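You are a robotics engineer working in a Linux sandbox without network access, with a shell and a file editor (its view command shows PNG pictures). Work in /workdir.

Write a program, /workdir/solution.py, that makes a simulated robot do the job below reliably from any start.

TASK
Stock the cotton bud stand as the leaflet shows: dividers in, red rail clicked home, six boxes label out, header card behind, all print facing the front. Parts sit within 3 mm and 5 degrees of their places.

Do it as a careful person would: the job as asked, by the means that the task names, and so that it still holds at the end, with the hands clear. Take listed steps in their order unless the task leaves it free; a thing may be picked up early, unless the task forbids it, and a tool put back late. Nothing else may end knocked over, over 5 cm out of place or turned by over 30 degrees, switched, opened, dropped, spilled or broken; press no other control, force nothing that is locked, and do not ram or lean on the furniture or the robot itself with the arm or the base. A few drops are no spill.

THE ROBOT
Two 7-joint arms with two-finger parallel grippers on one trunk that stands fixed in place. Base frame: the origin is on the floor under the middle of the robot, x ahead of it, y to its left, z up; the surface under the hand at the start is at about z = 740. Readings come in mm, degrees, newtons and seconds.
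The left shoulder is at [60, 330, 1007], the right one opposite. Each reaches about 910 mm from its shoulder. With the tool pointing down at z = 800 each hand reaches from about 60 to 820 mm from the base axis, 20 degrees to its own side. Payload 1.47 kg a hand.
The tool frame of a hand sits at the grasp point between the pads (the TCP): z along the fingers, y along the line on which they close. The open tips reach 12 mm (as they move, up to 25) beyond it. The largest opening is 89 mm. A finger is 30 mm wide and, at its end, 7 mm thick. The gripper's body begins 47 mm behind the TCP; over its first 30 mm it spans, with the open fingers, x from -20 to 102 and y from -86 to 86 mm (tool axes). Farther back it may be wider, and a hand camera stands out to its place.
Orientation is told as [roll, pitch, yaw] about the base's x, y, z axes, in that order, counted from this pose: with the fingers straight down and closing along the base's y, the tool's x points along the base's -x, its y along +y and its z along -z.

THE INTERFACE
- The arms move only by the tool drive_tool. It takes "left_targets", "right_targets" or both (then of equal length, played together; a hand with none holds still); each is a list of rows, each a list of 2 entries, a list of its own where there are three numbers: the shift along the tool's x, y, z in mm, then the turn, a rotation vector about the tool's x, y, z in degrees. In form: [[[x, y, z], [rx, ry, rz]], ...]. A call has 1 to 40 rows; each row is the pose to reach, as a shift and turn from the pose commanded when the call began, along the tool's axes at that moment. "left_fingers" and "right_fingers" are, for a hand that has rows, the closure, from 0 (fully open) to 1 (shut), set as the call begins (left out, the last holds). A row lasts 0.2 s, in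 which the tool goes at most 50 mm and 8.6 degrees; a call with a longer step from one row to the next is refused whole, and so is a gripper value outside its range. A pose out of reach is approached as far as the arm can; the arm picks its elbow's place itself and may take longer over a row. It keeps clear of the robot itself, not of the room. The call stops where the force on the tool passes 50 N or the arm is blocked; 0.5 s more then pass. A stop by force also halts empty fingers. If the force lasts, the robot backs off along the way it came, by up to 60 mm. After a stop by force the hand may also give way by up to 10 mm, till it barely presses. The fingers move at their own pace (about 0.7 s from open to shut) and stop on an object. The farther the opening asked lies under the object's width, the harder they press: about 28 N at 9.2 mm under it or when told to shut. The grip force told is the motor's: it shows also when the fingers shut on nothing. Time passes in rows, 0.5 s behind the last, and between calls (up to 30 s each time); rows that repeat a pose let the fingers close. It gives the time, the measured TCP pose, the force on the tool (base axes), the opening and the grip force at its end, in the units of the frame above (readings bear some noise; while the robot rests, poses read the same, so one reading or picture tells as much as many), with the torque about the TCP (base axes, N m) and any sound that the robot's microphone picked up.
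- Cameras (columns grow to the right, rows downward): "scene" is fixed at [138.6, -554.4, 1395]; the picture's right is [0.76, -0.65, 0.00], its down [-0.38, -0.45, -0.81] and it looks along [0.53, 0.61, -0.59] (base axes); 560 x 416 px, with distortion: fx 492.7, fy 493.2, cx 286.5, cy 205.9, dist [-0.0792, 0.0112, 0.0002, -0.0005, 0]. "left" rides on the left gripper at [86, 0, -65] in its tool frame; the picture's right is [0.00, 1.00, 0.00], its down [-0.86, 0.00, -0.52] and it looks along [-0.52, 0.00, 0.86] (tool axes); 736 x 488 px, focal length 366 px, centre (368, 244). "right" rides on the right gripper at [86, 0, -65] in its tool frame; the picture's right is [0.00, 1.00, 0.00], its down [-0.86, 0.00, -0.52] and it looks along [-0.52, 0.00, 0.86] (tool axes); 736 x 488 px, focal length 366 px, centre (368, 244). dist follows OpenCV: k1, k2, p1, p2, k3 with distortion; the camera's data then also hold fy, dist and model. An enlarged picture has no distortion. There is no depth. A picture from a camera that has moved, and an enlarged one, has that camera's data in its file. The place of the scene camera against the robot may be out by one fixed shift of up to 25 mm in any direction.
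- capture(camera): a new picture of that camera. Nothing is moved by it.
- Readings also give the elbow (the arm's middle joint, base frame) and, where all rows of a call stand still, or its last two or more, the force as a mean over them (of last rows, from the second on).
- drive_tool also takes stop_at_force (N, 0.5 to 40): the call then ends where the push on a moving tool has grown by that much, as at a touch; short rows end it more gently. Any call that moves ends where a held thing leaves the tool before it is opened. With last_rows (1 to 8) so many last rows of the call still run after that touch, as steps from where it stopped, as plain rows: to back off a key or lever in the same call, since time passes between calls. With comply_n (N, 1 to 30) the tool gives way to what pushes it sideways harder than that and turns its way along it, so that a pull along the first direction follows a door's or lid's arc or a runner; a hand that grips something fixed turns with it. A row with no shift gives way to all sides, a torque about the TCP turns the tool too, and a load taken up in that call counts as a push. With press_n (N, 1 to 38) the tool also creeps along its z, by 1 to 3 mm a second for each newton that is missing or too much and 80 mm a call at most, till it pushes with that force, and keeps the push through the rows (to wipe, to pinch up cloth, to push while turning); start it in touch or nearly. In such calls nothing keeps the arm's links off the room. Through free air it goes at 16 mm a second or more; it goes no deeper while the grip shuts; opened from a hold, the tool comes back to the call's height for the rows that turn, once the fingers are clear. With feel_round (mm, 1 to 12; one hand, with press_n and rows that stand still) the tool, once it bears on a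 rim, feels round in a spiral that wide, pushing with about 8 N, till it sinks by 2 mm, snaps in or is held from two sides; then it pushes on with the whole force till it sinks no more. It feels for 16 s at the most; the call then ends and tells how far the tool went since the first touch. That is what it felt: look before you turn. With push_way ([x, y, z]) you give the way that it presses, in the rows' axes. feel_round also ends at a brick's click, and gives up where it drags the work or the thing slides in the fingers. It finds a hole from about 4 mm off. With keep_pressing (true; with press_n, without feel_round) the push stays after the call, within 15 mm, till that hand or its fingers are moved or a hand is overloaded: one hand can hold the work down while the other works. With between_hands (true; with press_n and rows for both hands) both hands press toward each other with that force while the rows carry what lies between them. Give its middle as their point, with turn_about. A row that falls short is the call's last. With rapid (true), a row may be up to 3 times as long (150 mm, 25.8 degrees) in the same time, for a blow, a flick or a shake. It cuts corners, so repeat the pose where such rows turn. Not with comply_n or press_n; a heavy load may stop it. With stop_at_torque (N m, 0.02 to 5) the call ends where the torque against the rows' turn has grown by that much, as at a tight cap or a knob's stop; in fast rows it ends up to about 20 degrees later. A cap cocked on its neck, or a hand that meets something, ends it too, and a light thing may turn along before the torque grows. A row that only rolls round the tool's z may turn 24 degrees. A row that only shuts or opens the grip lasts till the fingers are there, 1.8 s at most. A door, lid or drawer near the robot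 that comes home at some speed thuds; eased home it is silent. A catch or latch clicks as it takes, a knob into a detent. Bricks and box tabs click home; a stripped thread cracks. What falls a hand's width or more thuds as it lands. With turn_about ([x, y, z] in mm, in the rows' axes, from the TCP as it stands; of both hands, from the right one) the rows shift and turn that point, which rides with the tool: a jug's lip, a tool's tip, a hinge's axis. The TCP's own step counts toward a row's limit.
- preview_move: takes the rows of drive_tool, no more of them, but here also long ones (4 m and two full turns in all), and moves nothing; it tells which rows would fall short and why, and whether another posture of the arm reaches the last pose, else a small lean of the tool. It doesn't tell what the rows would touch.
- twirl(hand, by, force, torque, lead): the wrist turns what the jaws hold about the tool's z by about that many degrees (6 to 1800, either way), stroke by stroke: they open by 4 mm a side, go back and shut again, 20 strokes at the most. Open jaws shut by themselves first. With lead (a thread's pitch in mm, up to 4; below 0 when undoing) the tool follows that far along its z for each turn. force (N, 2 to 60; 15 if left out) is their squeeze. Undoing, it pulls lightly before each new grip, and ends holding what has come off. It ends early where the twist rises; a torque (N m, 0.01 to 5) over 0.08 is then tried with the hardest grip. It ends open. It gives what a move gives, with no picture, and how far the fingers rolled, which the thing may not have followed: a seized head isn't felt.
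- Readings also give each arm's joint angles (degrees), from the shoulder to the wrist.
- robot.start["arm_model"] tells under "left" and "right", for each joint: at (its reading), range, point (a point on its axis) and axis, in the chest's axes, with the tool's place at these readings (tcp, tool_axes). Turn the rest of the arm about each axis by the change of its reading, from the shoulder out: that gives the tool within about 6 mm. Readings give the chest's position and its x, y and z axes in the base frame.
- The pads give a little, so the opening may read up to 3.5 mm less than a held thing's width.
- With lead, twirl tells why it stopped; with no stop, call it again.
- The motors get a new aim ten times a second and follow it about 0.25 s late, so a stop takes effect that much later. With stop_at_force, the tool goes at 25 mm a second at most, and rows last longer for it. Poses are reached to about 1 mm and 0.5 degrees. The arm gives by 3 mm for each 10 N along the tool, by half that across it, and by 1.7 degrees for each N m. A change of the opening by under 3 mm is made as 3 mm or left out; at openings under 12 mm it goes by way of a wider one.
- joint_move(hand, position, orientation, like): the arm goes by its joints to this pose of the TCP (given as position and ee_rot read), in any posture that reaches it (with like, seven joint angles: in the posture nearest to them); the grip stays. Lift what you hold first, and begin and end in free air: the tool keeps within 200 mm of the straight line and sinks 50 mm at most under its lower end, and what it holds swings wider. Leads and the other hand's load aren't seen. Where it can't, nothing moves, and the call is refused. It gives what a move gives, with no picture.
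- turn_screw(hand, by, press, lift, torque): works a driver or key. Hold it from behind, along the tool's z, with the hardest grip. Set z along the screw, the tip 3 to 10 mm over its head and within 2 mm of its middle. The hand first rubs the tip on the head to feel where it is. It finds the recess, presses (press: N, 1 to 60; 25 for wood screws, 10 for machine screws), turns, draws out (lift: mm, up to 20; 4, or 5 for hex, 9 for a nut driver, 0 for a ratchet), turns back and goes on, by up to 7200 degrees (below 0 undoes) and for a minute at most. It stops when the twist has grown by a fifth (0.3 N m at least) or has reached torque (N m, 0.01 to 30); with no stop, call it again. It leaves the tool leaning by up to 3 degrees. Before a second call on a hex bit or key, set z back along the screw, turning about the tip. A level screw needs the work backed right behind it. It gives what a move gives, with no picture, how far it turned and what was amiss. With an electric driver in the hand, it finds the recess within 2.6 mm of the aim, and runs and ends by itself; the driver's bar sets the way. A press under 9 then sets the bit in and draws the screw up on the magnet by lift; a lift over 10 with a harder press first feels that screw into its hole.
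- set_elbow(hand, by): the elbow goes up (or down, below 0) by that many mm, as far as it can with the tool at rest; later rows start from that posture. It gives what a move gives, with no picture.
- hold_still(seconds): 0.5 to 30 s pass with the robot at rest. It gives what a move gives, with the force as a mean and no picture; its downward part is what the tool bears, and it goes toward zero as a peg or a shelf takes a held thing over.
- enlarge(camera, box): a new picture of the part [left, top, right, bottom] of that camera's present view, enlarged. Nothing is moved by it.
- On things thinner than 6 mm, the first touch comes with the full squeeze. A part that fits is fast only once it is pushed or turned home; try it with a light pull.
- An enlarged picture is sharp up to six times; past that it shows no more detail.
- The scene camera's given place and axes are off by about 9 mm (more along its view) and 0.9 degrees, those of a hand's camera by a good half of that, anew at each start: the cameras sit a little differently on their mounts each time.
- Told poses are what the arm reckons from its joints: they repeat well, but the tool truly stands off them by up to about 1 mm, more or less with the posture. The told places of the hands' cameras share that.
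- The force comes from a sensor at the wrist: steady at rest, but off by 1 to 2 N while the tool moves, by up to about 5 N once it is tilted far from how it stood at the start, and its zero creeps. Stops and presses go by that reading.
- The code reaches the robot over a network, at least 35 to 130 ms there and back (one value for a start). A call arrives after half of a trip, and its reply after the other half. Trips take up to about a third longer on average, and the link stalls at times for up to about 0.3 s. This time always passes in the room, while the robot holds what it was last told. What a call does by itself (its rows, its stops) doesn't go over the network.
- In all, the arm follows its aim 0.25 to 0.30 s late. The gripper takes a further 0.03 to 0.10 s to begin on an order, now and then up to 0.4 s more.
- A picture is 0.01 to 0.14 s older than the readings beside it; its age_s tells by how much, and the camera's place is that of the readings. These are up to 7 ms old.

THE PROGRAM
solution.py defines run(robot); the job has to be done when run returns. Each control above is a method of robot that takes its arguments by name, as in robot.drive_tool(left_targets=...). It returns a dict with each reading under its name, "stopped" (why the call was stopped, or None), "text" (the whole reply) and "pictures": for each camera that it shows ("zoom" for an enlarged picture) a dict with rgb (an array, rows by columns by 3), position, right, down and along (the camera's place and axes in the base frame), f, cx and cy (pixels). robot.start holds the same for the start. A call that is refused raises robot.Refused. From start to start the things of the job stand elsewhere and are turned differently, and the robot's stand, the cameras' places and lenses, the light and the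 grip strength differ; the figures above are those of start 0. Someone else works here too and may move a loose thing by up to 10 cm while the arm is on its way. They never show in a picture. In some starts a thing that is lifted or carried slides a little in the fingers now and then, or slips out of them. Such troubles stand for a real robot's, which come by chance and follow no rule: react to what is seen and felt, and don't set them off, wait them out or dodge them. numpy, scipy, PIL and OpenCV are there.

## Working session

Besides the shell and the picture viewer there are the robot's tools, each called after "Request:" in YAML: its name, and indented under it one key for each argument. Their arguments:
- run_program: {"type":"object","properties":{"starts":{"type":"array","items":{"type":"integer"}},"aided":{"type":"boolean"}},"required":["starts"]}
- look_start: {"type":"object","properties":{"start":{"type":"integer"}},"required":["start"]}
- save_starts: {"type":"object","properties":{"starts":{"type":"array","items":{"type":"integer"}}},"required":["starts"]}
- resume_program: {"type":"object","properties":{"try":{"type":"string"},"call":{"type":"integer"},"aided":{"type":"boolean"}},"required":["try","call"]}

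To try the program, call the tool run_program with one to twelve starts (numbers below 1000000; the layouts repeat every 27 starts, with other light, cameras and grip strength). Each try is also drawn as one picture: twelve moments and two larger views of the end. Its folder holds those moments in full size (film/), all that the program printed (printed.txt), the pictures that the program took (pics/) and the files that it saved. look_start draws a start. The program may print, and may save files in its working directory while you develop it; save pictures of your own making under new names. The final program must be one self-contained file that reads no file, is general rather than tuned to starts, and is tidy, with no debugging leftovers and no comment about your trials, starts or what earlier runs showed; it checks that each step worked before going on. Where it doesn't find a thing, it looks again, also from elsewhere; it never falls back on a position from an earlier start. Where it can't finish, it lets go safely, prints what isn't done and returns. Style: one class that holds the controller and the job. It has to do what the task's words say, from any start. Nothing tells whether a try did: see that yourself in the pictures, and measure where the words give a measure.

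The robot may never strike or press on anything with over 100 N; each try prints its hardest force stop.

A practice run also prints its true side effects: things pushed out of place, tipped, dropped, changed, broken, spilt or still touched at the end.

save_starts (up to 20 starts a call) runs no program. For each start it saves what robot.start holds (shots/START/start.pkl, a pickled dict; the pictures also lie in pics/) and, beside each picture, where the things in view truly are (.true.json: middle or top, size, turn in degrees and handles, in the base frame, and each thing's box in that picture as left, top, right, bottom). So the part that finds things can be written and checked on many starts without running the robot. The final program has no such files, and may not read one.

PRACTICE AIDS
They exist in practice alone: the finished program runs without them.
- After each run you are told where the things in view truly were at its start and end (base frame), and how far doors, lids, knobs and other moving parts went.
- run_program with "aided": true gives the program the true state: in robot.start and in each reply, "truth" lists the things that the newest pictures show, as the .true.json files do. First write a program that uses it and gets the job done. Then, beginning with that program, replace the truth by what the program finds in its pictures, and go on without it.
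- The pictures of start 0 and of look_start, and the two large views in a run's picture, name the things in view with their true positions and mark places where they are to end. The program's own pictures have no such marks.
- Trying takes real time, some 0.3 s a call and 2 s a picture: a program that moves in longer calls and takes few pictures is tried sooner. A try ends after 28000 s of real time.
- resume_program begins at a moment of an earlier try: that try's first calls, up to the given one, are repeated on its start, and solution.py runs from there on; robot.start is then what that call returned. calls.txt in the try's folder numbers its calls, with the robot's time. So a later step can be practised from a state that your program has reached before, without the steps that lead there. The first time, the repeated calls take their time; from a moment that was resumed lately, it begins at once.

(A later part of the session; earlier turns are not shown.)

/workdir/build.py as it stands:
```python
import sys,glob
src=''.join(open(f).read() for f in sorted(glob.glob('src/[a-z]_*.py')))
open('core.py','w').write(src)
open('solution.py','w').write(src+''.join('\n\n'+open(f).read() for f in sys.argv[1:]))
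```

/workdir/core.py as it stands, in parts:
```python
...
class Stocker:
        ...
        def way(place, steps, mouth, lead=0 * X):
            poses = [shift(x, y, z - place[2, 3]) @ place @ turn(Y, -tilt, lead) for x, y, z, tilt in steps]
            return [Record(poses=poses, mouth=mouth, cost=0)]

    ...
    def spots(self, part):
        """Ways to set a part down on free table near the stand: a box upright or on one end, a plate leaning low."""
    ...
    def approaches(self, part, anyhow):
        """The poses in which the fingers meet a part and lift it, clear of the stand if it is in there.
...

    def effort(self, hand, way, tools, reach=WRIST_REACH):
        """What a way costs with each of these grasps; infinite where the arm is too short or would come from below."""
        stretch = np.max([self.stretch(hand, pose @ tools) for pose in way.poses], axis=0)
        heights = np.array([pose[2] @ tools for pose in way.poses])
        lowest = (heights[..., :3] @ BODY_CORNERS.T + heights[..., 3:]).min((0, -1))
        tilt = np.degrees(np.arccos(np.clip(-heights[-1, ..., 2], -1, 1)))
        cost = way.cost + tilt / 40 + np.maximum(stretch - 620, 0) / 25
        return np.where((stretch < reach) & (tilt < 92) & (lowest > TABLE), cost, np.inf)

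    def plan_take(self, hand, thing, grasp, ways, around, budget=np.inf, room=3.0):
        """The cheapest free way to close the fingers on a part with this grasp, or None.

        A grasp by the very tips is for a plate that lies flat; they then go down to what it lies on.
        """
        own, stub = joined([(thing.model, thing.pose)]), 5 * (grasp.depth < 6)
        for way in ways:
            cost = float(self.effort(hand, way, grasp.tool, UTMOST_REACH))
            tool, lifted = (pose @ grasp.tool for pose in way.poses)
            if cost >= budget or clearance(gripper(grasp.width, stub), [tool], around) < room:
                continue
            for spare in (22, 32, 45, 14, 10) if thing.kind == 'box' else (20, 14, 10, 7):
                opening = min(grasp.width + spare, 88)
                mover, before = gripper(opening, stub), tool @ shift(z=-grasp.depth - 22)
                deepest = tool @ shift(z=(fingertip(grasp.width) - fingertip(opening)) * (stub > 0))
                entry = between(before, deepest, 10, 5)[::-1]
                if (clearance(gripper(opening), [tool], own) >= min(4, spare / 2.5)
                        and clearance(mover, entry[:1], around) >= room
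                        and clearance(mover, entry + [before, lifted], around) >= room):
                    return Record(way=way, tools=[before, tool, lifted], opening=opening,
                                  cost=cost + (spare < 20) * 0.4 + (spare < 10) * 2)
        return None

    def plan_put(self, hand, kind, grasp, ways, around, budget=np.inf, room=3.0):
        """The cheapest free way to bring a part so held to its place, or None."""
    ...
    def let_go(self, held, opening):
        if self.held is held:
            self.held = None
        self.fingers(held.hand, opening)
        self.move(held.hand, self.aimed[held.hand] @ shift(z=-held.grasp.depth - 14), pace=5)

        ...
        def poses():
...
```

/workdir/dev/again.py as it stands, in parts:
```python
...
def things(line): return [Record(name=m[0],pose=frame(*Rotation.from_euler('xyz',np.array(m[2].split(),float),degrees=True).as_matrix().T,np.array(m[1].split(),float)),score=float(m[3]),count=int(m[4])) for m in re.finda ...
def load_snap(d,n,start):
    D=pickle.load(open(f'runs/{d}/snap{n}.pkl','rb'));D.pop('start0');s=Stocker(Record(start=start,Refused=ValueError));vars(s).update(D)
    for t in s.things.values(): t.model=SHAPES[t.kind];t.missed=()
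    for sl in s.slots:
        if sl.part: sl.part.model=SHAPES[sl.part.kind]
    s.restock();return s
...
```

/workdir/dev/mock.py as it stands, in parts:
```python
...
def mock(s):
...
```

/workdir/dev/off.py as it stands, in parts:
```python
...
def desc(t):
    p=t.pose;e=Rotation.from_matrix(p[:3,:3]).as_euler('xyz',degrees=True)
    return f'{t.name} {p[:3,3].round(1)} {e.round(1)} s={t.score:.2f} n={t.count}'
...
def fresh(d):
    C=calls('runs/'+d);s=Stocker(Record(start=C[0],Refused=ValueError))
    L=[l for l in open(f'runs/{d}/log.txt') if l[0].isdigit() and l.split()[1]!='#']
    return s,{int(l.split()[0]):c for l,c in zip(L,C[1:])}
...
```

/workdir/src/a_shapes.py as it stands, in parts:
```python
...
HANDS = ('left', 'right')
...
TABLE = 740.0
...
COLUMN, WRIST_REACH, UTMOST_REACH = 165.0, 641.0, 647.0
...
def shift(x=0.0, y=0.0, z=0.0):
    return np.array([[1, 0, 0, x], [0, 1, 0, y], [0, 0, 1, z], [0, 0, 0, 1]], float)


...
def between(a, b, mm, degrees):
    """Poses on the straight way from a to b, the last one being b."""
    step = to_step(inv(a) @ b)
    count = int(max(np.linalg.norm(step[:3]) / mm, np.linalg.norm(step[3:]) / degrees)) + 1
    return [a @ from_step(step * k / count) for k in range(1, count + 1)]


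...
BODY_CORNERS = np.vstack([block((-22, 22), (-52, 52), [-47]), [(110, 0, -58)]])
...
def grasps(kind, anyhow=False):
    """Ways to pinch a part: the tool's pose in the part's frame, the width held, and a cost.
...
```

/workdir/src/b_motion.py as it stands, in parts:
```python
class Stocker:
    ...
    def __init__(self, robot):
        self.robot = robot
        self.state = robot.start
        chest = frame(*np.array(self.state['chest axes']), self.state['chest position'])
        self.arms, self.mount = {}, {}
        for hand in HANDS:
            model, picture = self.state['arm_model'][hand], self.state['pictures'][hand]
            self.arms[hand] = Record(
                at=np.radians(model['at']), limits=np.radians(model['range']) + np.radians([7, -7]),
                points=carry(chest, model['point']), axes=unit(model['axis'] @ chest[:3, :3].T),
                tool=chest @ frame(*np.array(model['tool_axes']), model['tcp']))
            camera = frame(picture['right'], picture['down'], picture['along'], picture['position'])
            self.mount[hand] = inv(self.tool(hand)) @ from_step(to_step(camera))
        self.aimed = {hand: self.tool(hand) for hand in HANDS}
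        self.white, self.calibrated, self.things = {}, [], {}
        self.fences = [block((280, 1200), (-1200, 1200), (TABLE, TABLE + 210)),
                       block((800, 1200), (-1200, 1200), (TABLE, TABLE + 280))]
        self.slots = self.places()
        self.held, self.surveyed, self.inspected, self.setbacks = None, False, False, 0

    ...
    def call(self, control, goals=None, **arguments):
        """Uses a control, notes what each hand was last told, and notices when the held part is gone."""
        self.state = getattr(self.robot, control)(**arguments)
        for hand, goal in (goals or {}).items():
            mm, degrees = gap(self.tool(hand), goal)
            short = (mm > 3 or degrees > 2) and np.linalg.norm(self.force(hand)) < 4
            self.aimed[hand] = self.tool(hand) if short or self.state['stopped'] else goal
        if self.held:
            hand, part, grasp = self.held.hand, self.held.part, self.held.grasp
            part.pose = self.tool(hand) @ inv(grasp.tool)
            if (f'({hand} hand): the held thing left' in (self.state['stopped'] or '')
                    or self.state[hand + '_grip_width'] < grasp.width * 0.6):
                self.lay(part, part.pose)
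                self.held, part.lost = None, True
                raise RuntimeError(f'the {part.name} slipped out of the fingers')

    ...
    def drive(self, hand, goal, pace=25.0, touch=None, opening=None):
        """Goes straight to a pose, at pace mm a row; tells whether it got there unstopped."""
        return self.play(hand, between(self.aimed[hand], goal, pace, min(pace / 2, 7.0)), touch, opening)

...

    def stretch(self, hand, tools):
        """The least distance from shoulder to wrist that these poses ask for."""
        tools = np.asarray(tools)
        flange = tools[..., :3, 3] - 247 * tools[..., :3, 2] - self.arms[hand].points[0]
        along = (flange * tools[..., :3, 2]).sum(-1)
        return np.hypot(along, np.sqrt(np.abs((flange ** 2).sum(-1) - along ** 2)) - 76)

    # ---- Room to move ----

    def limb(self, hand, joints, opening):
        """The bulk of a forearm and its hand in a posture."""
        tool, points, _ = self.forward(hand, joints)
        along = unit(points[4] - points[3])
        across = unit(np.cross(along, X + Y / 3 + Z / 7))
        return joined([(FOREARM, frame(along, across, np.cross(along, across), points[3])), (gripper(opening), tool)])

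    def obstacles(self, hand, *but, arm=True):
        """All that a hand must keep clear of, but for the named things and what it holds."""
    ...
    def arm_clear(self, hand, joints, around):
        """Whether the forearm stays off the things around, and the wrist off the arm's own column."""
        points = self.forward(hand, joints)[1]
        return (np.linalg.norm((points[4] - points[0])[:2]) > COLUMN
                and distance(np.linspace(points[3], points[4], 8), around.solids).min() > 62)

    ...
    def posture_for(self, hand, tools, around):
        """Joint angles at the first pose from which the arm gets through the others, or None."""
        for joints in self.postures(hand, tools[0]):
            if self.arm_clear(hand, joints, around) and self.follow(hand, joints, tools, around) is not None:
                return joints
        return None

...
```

```bash
cd /workdir && export OMP_NUM_THREADS=1 OPENBLAS_NUM_THREADS=1 && python - <<'E'
from dev.sub import *
sub('b',"""        return (np.linalg.norm((points[4] - points[0])[:2]) > COLUMN
                and distance""","""        return (self.off_column(hand, points[4]) > COLUMN
                and distance""")
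sub('b',"""    # ---- Room to move ----
""","""    def off_column(self, hand, points):
        \"\"\"How far points lie from the column that carries an arm's shoulder.\"\"\"
        offset = points - self.arms[hand].points[0]
        return np.linalg.norm(np.maximum(offset, (-np.inf, -np.inf, 0)), axis=-1)

    # ---- Room to move ----
""")
between('e',"    def effort(","    def plan_take",'''    def effort(self, hand, way, tools, reach=WRIST_REACH):
        """What a way costs with each of these grasps; infinite where the arm cannot get there from above."""
        tools = np.array([pose @ tools for pose in way.poses])
        stretch = self.stretch(hand, tools).max(0)
        nearest = self.off_column(hand, tools[..., :3, 3] - 247 * tools[..., :3, 2]).min(0)
        lowest = (tools[..., 2, :3] @ BODY_CORNERS.T + tools[..., 2, 3:]).min((0, -1))
        tilt = np.degrees(np.arccos(np.clip(-tools[-1, ..., 2, 2], -1, 1)))
        cost = way.cost + tilt / 40 + np.maximum(tilt - 50, 0) / 25 + np.maximum(stretch - 620, 0) / 25
        return np.where((stretch < reach) & (nearest > COLUMN + 20) & (tilt < 92) & (lowest > TABLE), cost, np.inf)

''')
between('h',"        if self.held:\n            with suppress(RuntimeError, self.robot.Refused):\n                self.drive(","        for hand in HANDS:\n            with suppress",'''        if self.held:
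            with suppress(RuntimeError, self.robot.Refused):
                self.drive(self.held.hand, shift(z=-500) @ self.aimed[self.held.hand], pace=5, touch=4)
        if self.held:
            with suppress(RuntimeError, self.robot.Refused):
                self.let_go(self.held, min(self.held.grasp.width + 14, 88))
''')
E
python build.py; cat > t.py <<'E'
from dev.again import *
from dev.mock import *
d='035_start28';s0,K=fresh(d);s=load_snap(d,403,s0.robot.start)
for t in s.things.values(): print(desc(t),t.astray)
out=mock(s);p=s.things['box 6'];t0=time.time()
ways=s.spots(p);print(len(ways),{tuple(w.poses[-1][:2,3].round(-2)) for w in ways})
for hand in HANDS:
    opts=grasps('box',True);tools=np.array([g.tool for g in opts]);ap=s.approaches(p,True);around=s.obstacles(hand,p.name,arm=False)
    tk=np.min([s.effort(hand,w,tools) for w in ap],axis=0);n=0
    for i in np.nonzero(np.isfinite(tk))[0]:
        g=opts[i];take=s.plan_take(hand,p,g,ap,around)
        if take:
            n+=1
            put=s.plan_put(hand,'box',g,ways,around)
            if n%6==0: print(hand,g2s(g),round(g.cost,1),round(take.cost,1),put and round(put.cost,1),s.posture_for(hand,take.tools,around) is not None,put and s.posture_for(hand,put.tools,around) is not None)
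    print(hand,len(opts),np.isfinite(tk).sum(),n)
E
python t.py
```

```text
stand [671.7  47.3 740.4] [  0.1  -0.1 -83.9] s=0.98 n=2922 False
leaflet [912.  115.6 740.4] [ -0.1  -0.  -87.6] s=0.89 n=163 False
box 6 [405.  313.5 758.6] [ 90.1  -1.1 -50.2] s=0.00 n=0 True
rail rest [466.   49.4 739.2] [  0.1   0.  -74.8] s=0.81 n=272 False
card rest [708.4 479.7 740. ] [-0.1 -0.  21.1] s=0.80 n=155 False
card [799.9 537.3 771.5] [ -0.5 -15.4  21.2] s=0.93 n=134 False
divider rest [ 589.7 -339.8  739. ] [ -0.3  -0.1 -12.8] s=0.84 n=252 False
138 {(np.float64(300.0), np.float64(100.0)), (np.float64(500.0), np.float64(300.0)), (np.float64(300.0), np.float64(-0.0)), (np.float64(300.0), np.float64(-100.0)), (np.float64(400.0), np.float64(100.0)), (np.float64(400.0), np.float64(-0.0)), (np.float64(400.0), np.float64(-100.0)), (np.float64(300.0), np.float64(400.0)), (np.float64(500.0), np.float64(400.0)), (np.float64(400.0), np.float64(400.0)), (np.float64(400.0), np.float64(300.0)), (np.float64(300.0), np.float64(300.0))}
left w76d15@[-15,22,38]z[-0.9,-0.5,0.0] 2.3 1.8 5.8 False False
left w76d15@[21,22,38]z[-0.9,-0.5,0.0] 2.5 1.8 5.8 False False
left w76d18@[36,21,38]z[-0.9,-0.5,0.0] 2.6 1.8 5.8 False False
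left w76d12@[57,23,38]z[-0.9,-0.5,0.0] 5.3 1.8 5.8 False False
left w76d42@[31,7,38]z[-0.9,-0.5,0.0] 1.4 1.8 5.8 False False
left w76d10@[-37,26,38]z[-0.7,-0.7,0.0] 4.1 1.1 None False None
left w76d10@[-25,26,38]z[-0.7,-0.7,0.0] 3.8 1.1 None False None
left w76d10@[-12,26,38]z[-0.7,-0.7,0.0] 3.5 1.1 6.1 False False
left w76d10@[1,26,38]z[-0.7,-0.7,0.0] 3.3 1.1 6.1 False False
left w76d10@[13,26,38]z[-0.7,-0.7,0.0] 3.5 1.1 6.1 False False
left w76d10@[26,26,38]z[-0.7,-0.7,0.0] 3.8 1.1 6.1 False False
left w76d10@[39,26,38]z[-0.7,-0.7,0.0] 4.1 1.1 6.1 True False
left w76d18@[33,20,38]z[-0.7,-0.7,0.0] 2.4 1.1 6.1 False False
left w76d12@[50,24,38]z[-0.7,-0.7,0.0] 4.3 1.1 6.1 False False
left w76d34@[34,9,38]z[-0.7,-0.7,0.0] 1.6 1.1 6.1 False False
left w76d18@[52,14,38]z[-0.7,-0.7,0.0] 3.0 1.1 6.1 False False
left w76d12@[-47,25,38]z[-0.5,-0.9,0.0] 4.5 0.7 None True None
left w76d26@[-54,13,38]z[-0.5,-0.9,0.0] 2.7 0.7 None True None
left w76d15@[-38,23,38]z[-0.5,-0.9,0.0] 3.1 0.7 None True None
left w76d12@[-27,25,38]z[-0.5,-0.9,0.0] 3.3 0.7 6.9 True False
left w76d26@[-34,13,38]z[-0.5,-0.9,0.0] 1.9 0.7 None True None
left w76d15@[-18,23,38]z[-0.5,-0.9,0.0] 2.5 0.7 6.9 True False
left w76d10@[-5,27,38]z[-0.5,-0.9,0.0] 3.4 0.7 6.9 True False
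left w76d18@[-9,20,38]z[-0.5,-0.9,0.0] 2.0 0.7 6.9 True False
left w76d12@[4,25,38]z[-0.5,-0.9,0.0] 2.8 0.7 6.9 True False
left w76d26@[-3,13,38]z[-0.5,-0.9,0.0] 1.3 0.7 6.9 True False
left w76d15@[13,23,38]z[-0.5,-0.9,0.0] 2.4 0.7 6.9 True False
left w76d34@[4,6,38]z[-0.5,-0.9,0.0] 1.0 0.7 6.9 True False
left w76d15@[23,23,38]z[-0.5,-0.9,0.0] 2.6 0.7 6.9 True False
left w76d34@[14,6,38]z[-0.5,-0.9,0.0] 1.2 0.7 6.9 True False
left w76d15@[34,23,38]z[-0.5,-0.9,0.0] 2.8 0.7 6.9 True False
left w76d34@[24,6,38]z[-0.5,-0.9,0.0] 1.4 0.7 6.9 True False
left w76d15@[44,23,38]z[-0.5,-0.9,0.0] 3.2 0.7 6.9 True False
left w76d34@[35,6,38]z[-0.5,-0.9,0.0] 1.6 0.7 6.9 True False
left w76d15@[54,22,38]z[-0.5,-0.9,0.0] 4.3 0.7 6.9 True False
left w76d34@[45,6,38]z[-0.5,-0.9,0.0] 1.9 0.7 6.9 True False
left w76d10@[-48,28,38]z[-0.3,-1.0,0.0] 5.2 0.3 None True None
left w76d18@[-50,20,38]z[-0.3,-1.0,0.0] 3.5 0.3 None True None
left w76d12@[-39,26,38]z[-0.3,-1.0,0.0] 3.7 0.3 None True None
left w76d26@[-43,12,38]z[-0.3,-1.0,0.0] 2.2 0.3 None True None
left w76d15@[-31,23,38]z[-0.3,-1.0,0.0] 2.8 0.3 None True None
left w76d10@[-20,28,38]z[-0.3,-1.0,0.0] 3.6 0.3 None True None
left w76d18@[-22,20,38]z[-0.3,-1.0,0.0] 2.3 0.3 None True None
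left w76d12@[-12,26,38]z[-0.3,-1.0,0.0] 2.9 0.3 7.9 True False
left w76d26@[-15,12,38]z[-0.3,-1.0,0.0] 1.5 0.3 None True None
left w76d15@[-3,23,38]z[-0.3,-1.0,0.0] 2.3 0.3 7.9 True False
left w76d34@[-8,4,38]z[-0.3,-1.0,0.0] 1.0 0.3 7.9 True False
left w76d15@[6,23,38]z[-0.3,-1.0,0.0] 2.3 0.3 7.9 True False
left w76d34@[1,5,38]z[-0.3,-1.0,0.0] 1.0 0.3 7.9 True False
left w76d15@[15,23,38]z[-0.3,-1.0,0.0] 2.4 0.3 7.9 True False
left w76d34@[10,4,38]z[-0.3,-1.0,0.0] 1.1 0.3 7.9 True False
left w76d15@[25,23,38]z[-0.3,-1.0,0.0] 2.6 0.3 7.9 True False
left w76d34@[20,4,38]z[-0.3,-1.0,0.0] 1.3 0.3 7.9 True False
left w76d15@[34,23,38]z[-0.3,-1.0,0.0] 2.8 0.3 7.9 True False
left w76d34@[29,4,38]z[-0.3,-1.0,0.0] 1.4 0.3 7.9 True False
left w76d15@[43,23,38]z[-0.3,-1.0,0.0] 3.1 0.3 7.9 True False
left w76d34@[38,4,38]z[-0.3,-1.0,0.0] 1.6 0.3 7.9 True False
left w76d15@[52,23,38]z[-0.3,-1.0,0.0] 4.1 0.3 7.9 True False
left w76d34@[47,4,38]z[-0.3,-1.0,0.0] 1.9 0.3 7.9 True False
left w76d15@[-54,23,38]z[-0.0,-1.0,0.0] 4.4 0.0 None True None
left w76d34@[-54,4,38]z[-0.0,-1.0,0.0] 2.2 0.0 None True None
left w76d15@[-45,23,38]z[-0.0,-1.0,0.0] 3.4 0.0 None True None
left w76d34@[-45,4,38]z[-0.0,-1.0,0.0] 1.8 0.0 None True None
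left w76d15@[-36,23,38]z[-0.0,-1.0,0.0] 2.9 0.0 None True None
left w76d34@[-36,4,38]z[-0.0,-1.0,0.0] 1.5 0.0 None True None
left w76d15@[-27,23,38]z[-0.0,-1.0,0.0] 2.7 0.0 None True None
left w76d34@[-27,4,38]z[-0.0,-1.0,0.0] 1.4 0.0 None True None
left w76d15@[-18,23,38]z[-0.0,-1.0,0.0] 2.5 0.0 None True None
left w76d34@[-18,4,38]z[-0.0,-1.0,0.0] 1.2 0.0 None True None
left w76d15@[-9,23,38]z[-0.0,-1.0,0.0] 2.3 0.0 None True None
left w76d34@[-9,4,38]z[-0.0,-1.0,0.0] 1.0 0.0 None True None
left w76d15@[0,23,38]z[-0.0,-1.0,0.0] 2.3 0.0 None True None
left w76d34@[0,4,38]z[-0.0,-1.0,0.0] 0.9 0.0 None True None
left w76d15@[9,23,38]z[-0.0,-1.0,0.0] 2.3 0.0 8.8 True False
left w76d34@[9,4,38]z[-0.0,-1.0,0.0] 1.0 0.0 8.8 True False
left w76d15@[18,23,38]z[-0.0,-1.0,0.0] 2.5 0.0 8.8 True False
left w76d34@[18,4,38]z[-0.0,-1.0,0.0] 1.2 0.0 8.8 True False
left w76d15@[27,23,38]z[-0.0,-1.0,0.0] 2.7 0.0 8.8 True False
left w76d34@[27,4,38]z[-0.0,-1.0,0.0] 1.4 0.0 8.8 True False
left w76d15@[36,23,38]z[-0.0,-1.0,0.0] 2.9 0.0 8.8 True False
left w76d34@[36,4,38]z[-0.0,-1.0,0.0] 1.5 0.0 8.8 True False
left w76d15@[45,23,38]z[-0.0,-1.0,0.0] 3.4 0.0 8.8 True False
left w76d34@[45,4,38]z[-0.0,-1.0,0.0] 1.8 0.0 8.8 True False
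left w76d15@[54,23,38]z[-0.0,-1.0,0.0] 4.4 0.0 8.8 True False
left w76d34@[53,4,38]z[-0.0,-1.0,0.0] 2.2 0.0 8.8 True False
left w76d15@[-52,23,38]z[0.3,-1.0,0.0] 4.1 0.4 7.9 True True
left w76d10@[-44,28,38]z[0.3,-1.0,0.0] 4.4 0.4 7.9 True True
left w76d18@[-42,20,38]z[0.3,-1.0,0.0] 2.7 0.4 7.9 True True
left w76d12@[-35,26,38]z[0.3,-1.0,0.0] 3.4 0.4 None True None
left w76d26@[-31,12,38]z[0.3,-1.0,0.0] 1.8 0.4 None True None
left w76d15@[-25,23,38]z[0.3,-1.0,0.0] 2.6 0.4 None True None
left w76d10@[-17,28,38]z[0.3,-1.0,0.0] 3.5 0.4 None True None
left w76d18@[-15,20,38]z[0.3,-1.0,0.0] 2.1 0.4 None True None
left w76d12@[-7,26,38]z[0.3,-1.0,0.0] 2.9 0.4 None True None
left w76d26@[-3,12,38]z[0.3,-1.0,0.0] 1.3 0.4 None True None
left w76d15@[3,23,38]z[0.3,-1.0,0.0] 2.3 0.4 None True None
left w76d34@[8,4,38]z[0.3,-1.0,0.0] 1.0 0.4 None True None
left w76d15@[12,23,38]z[0.3,-1.0,0.0] 2.4 0.4 None True None
left w76d34@[17,4,38]z[0.3,-1.0,0.0] 1.2 0.4 None True None
left w76d15@[22,23,38]z[0.3,-1.0,0.0] 2.6 0.4 None True None
left w76d34@[27,4,38]z[0.3,-1.0,0.0] 1.4 0.4 None True None
left w76d15@[31,23,38]z[0.3,-1.0,0.0] 2.8 0.4 None True None
left w76d34@[36,4,38]z[0.3,-1.0,0.0] 1.5 0.4 None True None
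left w76d15@[40,23,38]z[0.3,-1.0,0.0] 3.2 0.4 None True None
left w76d34@[45,4,38]z[0.3,-1.0,0.0] 1.8 0.4 None True None
left w76d15@[49,23,38]z[0.3,-1.0,0.0] 4.0 0.4 None True None
left w76d34@[54,4,38]z[0.3,-1.0,0.0] 2.2 0.4 None True None
left w76d12@[-56,25,38]z[0.5,-0.9,0.0] 5.4 0.8 6.9 False True
left w76d26@[-49,13,38]z[0.5,-0.9,0.0] 2.4 0.8 6.9 False True
left w76d15@[-44,23,38]z[0.5,-0.9,0.0] 3.2 0.8 6.9 False True
left w76d10@[-36,27,38]z[0.5,-0.9,0.0] 4.0 0.8 6.9 True True
left w76d18@[-32,20,38]z[0.5,-0.9,0.0] 2.4 0.8 6.9 True True
left w76d12@[-25,25,38]z[0.5,-0.9,0.0] 3.2 0.8 6.9 True True
left w76d26@[-18,13,38]z[0.5,-0.9,0.0] 1.5 0.8 6.9 True True
left w76d15@[-13,23,38]z[0.5,-0.9,0.0] 2.4 0.8 None True None
left w76d10@[-5,27,38]z[0.5,-0.9,0.0] 3.4 0.8 None True None
left w76d18@[-1,20,38]z[0.5,-0.9,0.0] 1.9 0.8 None True None
left w76d12@[6,25,38]z[0.5,-0.9,0.0] 2.9 0.8 None True None
left w76d26@[13,13,38]z[0.5,-0.9,0.0] 1.5 0.8 None True None
left w76d12@[16,25,38]z[0.5,-0.9,0.0] 3.1 0.8 None True None
left w76d26@[23,13,38]z[0.5,-0.9,0.0] 1.7 0.8 None True None
left w76d12@[27,25,38]z[0.5,-0.9,0.0] 3.3 0.8 None True None
left w76d26@[34,13,38]z[0.5,-0.9,0.0] 1.9 0.8 None True None
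left w76d12@[37,25,38]z[0.5,-0.9,0.0] 3.6 0.8 None True None
left w76d34@[48,6,38]z[0.5,-0.9,0.0] 1.9 0.8 None True None
left w76d15@[49,23,38]z[0.5,-0.9,0.0] 3.9 0.8 None True None
left w76d12@[-57,19,38]z[0.7,-0.7,0.0] 4.5 1.2 6.1 True True
left w76d12@[-50,24,38]z[0.7,-0.7,0.0] 4.3 1.2 6.1 True True
left w76d10@[-39,26,38]z[0.7,-0.7,0.0] 4.1 1.2 6.1 True True
left w76d34@[-22,9,38]z[0.7,-0.7,0.0] 1.3 1.2 6.1 True True
left w76d18@[-20,20,38]z[0.7,-0.7,0.0] 2.2 1.2 6.1 True True
left w76d12@[-12,24,38]z[0.7,-0.7,0.0] 2.9 1.2 6.1 True True
left w76d10@[-1,26,38]z[0.7,-0.7,0.0] 3.3 1.2 6.1 True True
left w76d34@[16,9,38]z[0.7,-0.7,0.0] 1.2 1.2 None True None
left w76d18@[18,20,38]z[0.7,-0.7,0.0] 2.1 1.2 None True None
left w76d12@[26,24,38]z[0.7,-0.7,0.0] 3.3 1.2 6.1 True True
left w76d12@[38,25,38]z[0.7,-0.7,0.0] 3.6 1.2 None True None
left w76d12@[-57,12,38]z[0.9,-0.5,0.0] 3.9 2.0 5.8 False True
left w76d18@[-52,20,38]z[0.9,-0.5,0.0] 3.5 2.0 5.8 False True
left w76d12@[-41,24,38]z[0.9,-0.5,0.0] 3.7 2.0 5.8 False True
left w76d42@[-15,8,38]z[0.9,-0.5,0.0] 1.1 2.0 5.8 False True
left w76d10@[-7,25,38]z[0.9,-0.5,0.0] 3.2 2.0 5.8 False True
left w76d10@[29,25,38]z[0.9,-0.5,0.0] 3.5 2.0 None False None
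left w76d12@[-16,23,38]z[1.0,-0.3,0.0] 2.7 2.9 5.4 False False
left 8200 1547 865
right w76d15@[-15,22,38]z[-0.9,-0.5,0.0] 2.3 1.8 5.8 True True
right w76d15@[21,22,38]z[-0.9,-0.5,0.0] 2.5 1.8 5.8 True True
right w76d18@[36,21,38]z[-0.9,-0.5,0.0] 2.6 1.8 5.8 True True
right w76d12@[57,23,38]z[-0.9,-0.5,0.0] 5.3 1.8 5.8 True True
right w76d42@[31,7,38]z[-0.9,-0.5,0.0] 1.4 1.8 5.8 True True
right w76d10@[-37,26,38]z[-0.7,-0.7,0.0] 4.1 1.1 None True None
right w76d10@[-25,26,38]z[-0.7,-0.7,0.0] 3.8 1.1 None True None
right w76d10@[-12,26,38]z[-0.7,-0.7,0.0] 3.5 1.1 6.1 True True
right w76d10@[1,26,38]z[-0.7,-0.7,0.0] 3.3 1.1 6.1 True True
right w76d10@[13,26,38]z[-0.7,-0.7,0.0] 3.5 1.1 6.1 True True
right w76d10@[26,26,38]z[-0.7,-0.7,0.0] 3.8 1.1 6.1 True True
right w76d10@[39,26,38]z[-0.7,-0.7,0.0] 4.1 1.1 6.1 True True
right w76d18@[33,20,38]z[-0.7,-0.7,0.0] 2.4 1.1 6.1 True True
right w76d12@[50,24,38]z[-0.7,-0.7,0.0] 4.3 1.1 6.1 True True
right w76d34@[34,9,38]z[-0.7,-0.7,0.0] 1.6 1.1 6.1 True True
right w76d18@[52,14,38]z[-0.7,-0.7,0.0] 3.0 1.1 6.1 True True
right w76d12@[-47,25,38]z[-0.5,-0.9,0.0] 4.5 0.7 None True None
right w76d26@[-54,13,38]z[-0.5,-0.9,0.0] 2.7 0.7 None True None
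right w76d15@[-38,23,38]z[-0.5,-0.9,0.0] 3.1 0.7 None True None
right w76d12@[-27,25,38]z[-0.5,-0.9,0.0] 3.3 0.7 6.9 True True
right w76d26@[-34,13,38]z[-0.5,-0.9,0.0] 1.9 0.7 None True None
right w76d15@[-18,23,38]z[-0.5,-0.9,0.0] 2.5 0.7 6.9 True True
right w76d10@[-5,27,38]z[-0.5,-0.9,0.0] 3.4 0.7 6.9 True True
right w76d18@[-9,20,38]z[-0.5,-0.9,0.0] 2.0 0.7 6.9 True True
right w76d12@[4,25,38]z[-0.5,-0.9,0.0] 2.8 0.7 6.9 True True
right w76d26@[-3,13,38]z[-0.5,-0.9,0.0] 1.3 0.7 6.9 True True
right w76d15@[13,23,38]z[-0.5,-0.9,0.0] 2.4 0.7 6.9 True True
right w76d34@[4,6,38]z[-0.5,-0.9,0.0] 1.0 0.7 6.9 True True
right w76d15@[23,23,38]z[-0.5,-0.9,0.0] 2.6 0.7 6.9 True True
right w76d34@[14,6,38]z[-0.5,-0.9,0.0] 1.2 0.7 6.9 True True
right w76d15@[34,23,38]z[-0.5,-0.9,0.0] 2.8 0.7 6.9 True True
right w76d34@[24,6,38]z[-0.5,-0.9,0.0] 1.4 0.7 6.9 True True
right w76d15@[44,23,38]z[-0.5,-0.9,0.0] 3.2 0.7 6.9 True True
right w76d34@[35,6,38]z[-0.5,-0.9,0.0] 1.6 0.7 6.9 True True
right w76d15@[54,22,38]z[-0.5,-0.9,0.0] 4.3 0.7 6.9 True True
right w76d34@[45,6,38]z[-0.5,-0.9,0.0] 1.9 0.7 6.9 True True
right w76d10@[-48,28,38]z[-0.3,-1.0,0.0] 5.2 0.3 None True None
right w76d18@[-50,20,38]z[-0.3,-1.0,0.0] 3.5 0.3 None True None
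right w76d12@[-39,26,38]z[-0.3,-1.0,0.0] 3.7 0.3 None True None
right w76d26@[-43,12,38]z[-0.3,-1.0,0.0] 2.2 0.3 None True None
right w76d15@[-31,23,38]z[-0.3,-1.0,0.0] 2.8 0.3 None True None
right w76d10@[-20,28,38]z[-0.3,-1.0,0.0] 3.6 0.3 None True None
right w76d18@[-22,20,38]z[-0.3,-1.0,0.0] 2.3 0.3 None True None
right w76d12@[-12,26,38]z[-0.3,-1.0,0.0] 2.9 0.3 7.9 True True
right w76d26@[-15,12,38]z[-0.3,-1.0,0.0] 1.5 0.3 None True None
right w76d15@[-3,23,38]z[-0.3,-1.0,0.0] 2.3 0.3 7.9 True True
right w76d34@[-8,4,38]z[-0.3,-1.0,0.0] 1.0 0.3 7.9 True True
right w76d15@[6,23,38]z[-0.3,-1.0,0.0] 2.3 0.3 7.9 True True
right w76d34@[1,5,38]z[-0.3,-1.0,0.0] 1.0 0.3 7.9 True True
right w76d15@[15,23,38]z[-0.3,-1.0,0.0] 2.4 0.3 7.9 True True
right w76d34@[10,4,38]z[-0.3,-1.0,0.0] 1.1 0.3 7.9 True True
right w76d15@[25,23,38]z[-0.3,-1.0,0.0] 2.6 0.3 7.9 True True
right w76d34@[20,4,38]z[-0.3,-1.0,0.0] 1.3 0.3 7.9 True True
right w76d15@[34,23,38]z[-0.3,-1.0,0.0] 2.8 0.3 7.9 True True
right w76d34@[29,4,38]z[-0.3,-1.0,0.0] 1.4 0.3 7.9 True True
right w76d15@[43,23,38]z[-0.3,-1.0,0.0] 3.1 0.3 7.9 True True
right w76d34@[38,4,38]z[-0.3,-1.0,0.0] 1.6 0.3 7.9 True True
right w76d15@[52,23,38]z[-0.3,-1.0,0.0] 4.1 0.3 7.9 True True
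right w76d34@[47,4,38]z[-0.3,-1.0,0.0] 1.9 0.3 7.9 True True
right w76d15@[-45,23,38]z[-0.0,-1.0,0.0] 3.4 0.8 None True None
right w76d34@[-45,4,38]z[-0.0,-1.0,0.0] 1.8 0.8 None True None
right w76d15@[-36,23,38]z[-0.0,-1.0,0.0] 2.9 0.7 None True None
right w76d34@[-36,4,38]z[-0.0,-1.0,0.0] 1.5 0.7 None True None
right w76d15@[-27,23,38]z[-0.0,-1.0,0.0] 2.7 0.5 None True None
right w76d34@[-27,4,38]z[-0.0,-1.0,0.0] 1.4 0.5 None True None
right w76d15@[-18,23,38]z[-0.0,-1.0,0.0] 2.5 0.4 None True None
right w76d34@[-18,4,38]z[-0.0,-1.0,0.0] 1.2 0.3 None True None
right w76d15@[-9,23,38]z[-0.0,-1.0,0.0] 2.3 0.2 None True None
right w76d34@[-9,4,38]z[-0.0,-1.0,0.0] 1.0 0.2 None True None
right w76d15@[0,23,38]z[-0.0,-1.0,0.0] 2.3 0.1 None True None
right w76d34@[0,4,38]z[-0.0,-1.0,0.0] 0.9 0.1 None True None
right w76d15@[9,23,38]z[-0.0,-1.0,0.0] 2.3 0.0 8.8 True True
right w76d34@[9,4,38]z[-0.0,-1.0,0.0] 1.0 0.0 8.8 True True
right w76d15@[18,23,38]z[-0.0,-1.0,0.0] 2.5 0.0 8.8 True True
right w76d34@[18,4,38]z[-0.0,-1.0,0.0] 1.2 0.0 8.8 True True
right w76d15@[27,23,38]z[-0.0,-1.0,0.0] 2.7 0.0 8.8 True True
right w76d34@[27,4,38]z[-0.0,-1.0,0.0] 1.4 0.0 8.8 True True
right w76d15@[36,23,38]z[-0.0,-1.0,0.0] 2.9 0.0 8.8 True True
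right w76d34@[36,4,38]z[-0.0,-1.0,0.0] 1.5 0.0 8.8 True True
right w76d15@[45,23,38]z[-0.0,-1.0,0.0] 3.4 0.0 8.8 True True
right w76d34@[45,4,38]z[-0.0,-1.0,0.0] 1.8 0.0 8.8 True True
right w76d15@[54,23,38]z[-0.0,-1.0,0.0] 4.4 0.0 8.8 True True
right w76d34@[53,4,38]z[-0.0,-1.0,0.0] 2.2 0.0 8.8 True True
right w76d15@[22,23,38]z[0.3,-1.0,0.0] 2.6 1.2 None True None
right w76d34@[27,4,38]z[0.3,-1.0,0.0] 1.4 1.1 None True None
right w76d15@[31,23,38]z[0.3,-1.0,0.0] 2.8 1.0 None True None
right w76d34@[36,4,38]z[0.3,-1.0,0.0] 1.5 0.9 None True None
right w76d15@[40,23,38]z[0.3,-1.0,0.0] 3.2 0.9 None True None
right w76d34@[45,4,38]z[0.3,-1.0,0.0] 1.8 0.8 None True None
right w76d15@[49,23,38]z[0.3,-1.0,0.0] 4.0 0.7 None True None
right w76d34@[54,4,38]z[0.3,-1.0,0.0] 2.2 0.6 None True None
right 8200 938 547
```

```bash
cd /workdir && cat dev/planall.py; ls dev; grep -h "fallen? " runs/03[2-5]*/log.txt | awk '{print}' | cut -c1-110 | grep -E "s=0\.[789]" | head -20
```

```text
from dev.world import *
from dev.mock import mock
for n in map(int,sys.argv[1:]):
    s=world(n);t0=time.time();out=mock(s)
    try:
        for slot in s.slots: s.fill(slot)
    except RuntimeError as e: out.append(f'FAIL {e}')
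    print(n,round(time.time()-t0),' '.join(o.split()[-1] if o.startswith('take') else '' if o.startswith('IN') else f'[{o}]' for o in out),flush=True)
again.py
base.py
chaos.py
cmp.py
collect.py
drop.py
edge.py
exp.py
exp1.py
final.py
fitstand.py
kin.py
mock.py
mont.py
off.py
planall.py
rec.py
rect.py
standfit.pkl
sub.py
try1.py
world.py
83 # fallen? [right divider [600.  -82.  759.1] [-92.2 -14.1  14.9] s=0.91 n=935]
281 # fallen? [rail [503.5  42.2 739.2] [ -0.3   0.  -76.9] s=0.77 n=949]
615 # fallen? [rail [597.3  46.2 757.5] [-88.4   0.1 -83.7] s=0.89 n=333]
615 # fallen? [rail [629.1  49.8 758.4] [ 91.6   0.1 -83.7] s=0.89 n=333]
615 # fallen? [rail [597.3  46.2 757.5] [88.4 -0.1 96.3] s=0.89 n=333]
615 # fallen? [rail [629.1  49.8 758.4] [-91.6  -0.1  96.3] s=0.89 n=333]
388 # fallen? [box 5 [587.5 -52.7 777.2] [ -9.3   1.5 -80.2] s=0.88 n=1554]
487 # fallen? [box 6 [480.5 -90.2 793.7] [-36.   89.7 157.8] s=0.74 n=1105]
327 # fallen? [box 4 [ 672.8 -157.4  762.6] [  90.8    0.1 -102.5] s=0.79 n=1284]
469 # fallen? [box 6 [520.5 303.4 761.5] [-89.7   0.   21.9] s=0.83 n=1285]
171 # fallen? [rail [532.1 -32.4 741.5] [ 89.   -0.1 -82.5] s=0.72 n=1066]
136 # fallen? [left divider [732.1 276.6 741.4] [ 89.9   0.1 -89.3] s=0.93 n=661]
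83 # fallen? [right divider [ 763.2 -255.6  740.1] [-36.9   0.1  -9.8] s=0.92 n=711]
206 # fallen? [rail [584.7  92.8 741.6] [-88.   -0.1 -95.7] s=0.72 n=1065]
338 # fallen? [box 1 [609.3 231.2 761.8] [  8.    0.1 -88.2] s=0.82 n=1290]
316 # fallen? [box 5 [584.8 292.3 761.6] [-90.2  -0.   96.3] s=0.84 n=1343]
366 # fallen? [box 5 [326.6 217.6 793.2] [-33.7 -89.7 174.6] s=0.76 n=1108]
379 # fallen? [box 4 [635.1 219.  761.2] [  7.7   0.  -87.7] s=0.91 n=1177]
231 # fallen? [box 6 [402.3 311.2 761.4] [ 89.8  -0.  -47.9] s=0.84 n=1384]
394 # fallen? [box 3 [633.4 203.8 761.4] [  7.7  -0.1 -89.7] s=0.91 n=1218]
```

```bash
cd /workdir && ls && wc -l src/*.py
```

```text
build.py
core.py
dev
lay.png
lay.py
lg.sh
m.png
m2.png
m3.png
o.png
o1
o2
old
p
pics
res.sh
runs
shots
solution.py
src
start0
t.py
t2.py
t3.py
t4.py
tab.py
   390 src/a_shapes.py
   338 src/b_motion.py
   225 src/c_vision.py
   185 src/d_finding.py
   200 src/e_planning.py
   297 src/f_hands.py
   284 src/g_mending.py
   132 src/h_job.py
  2051 total
```

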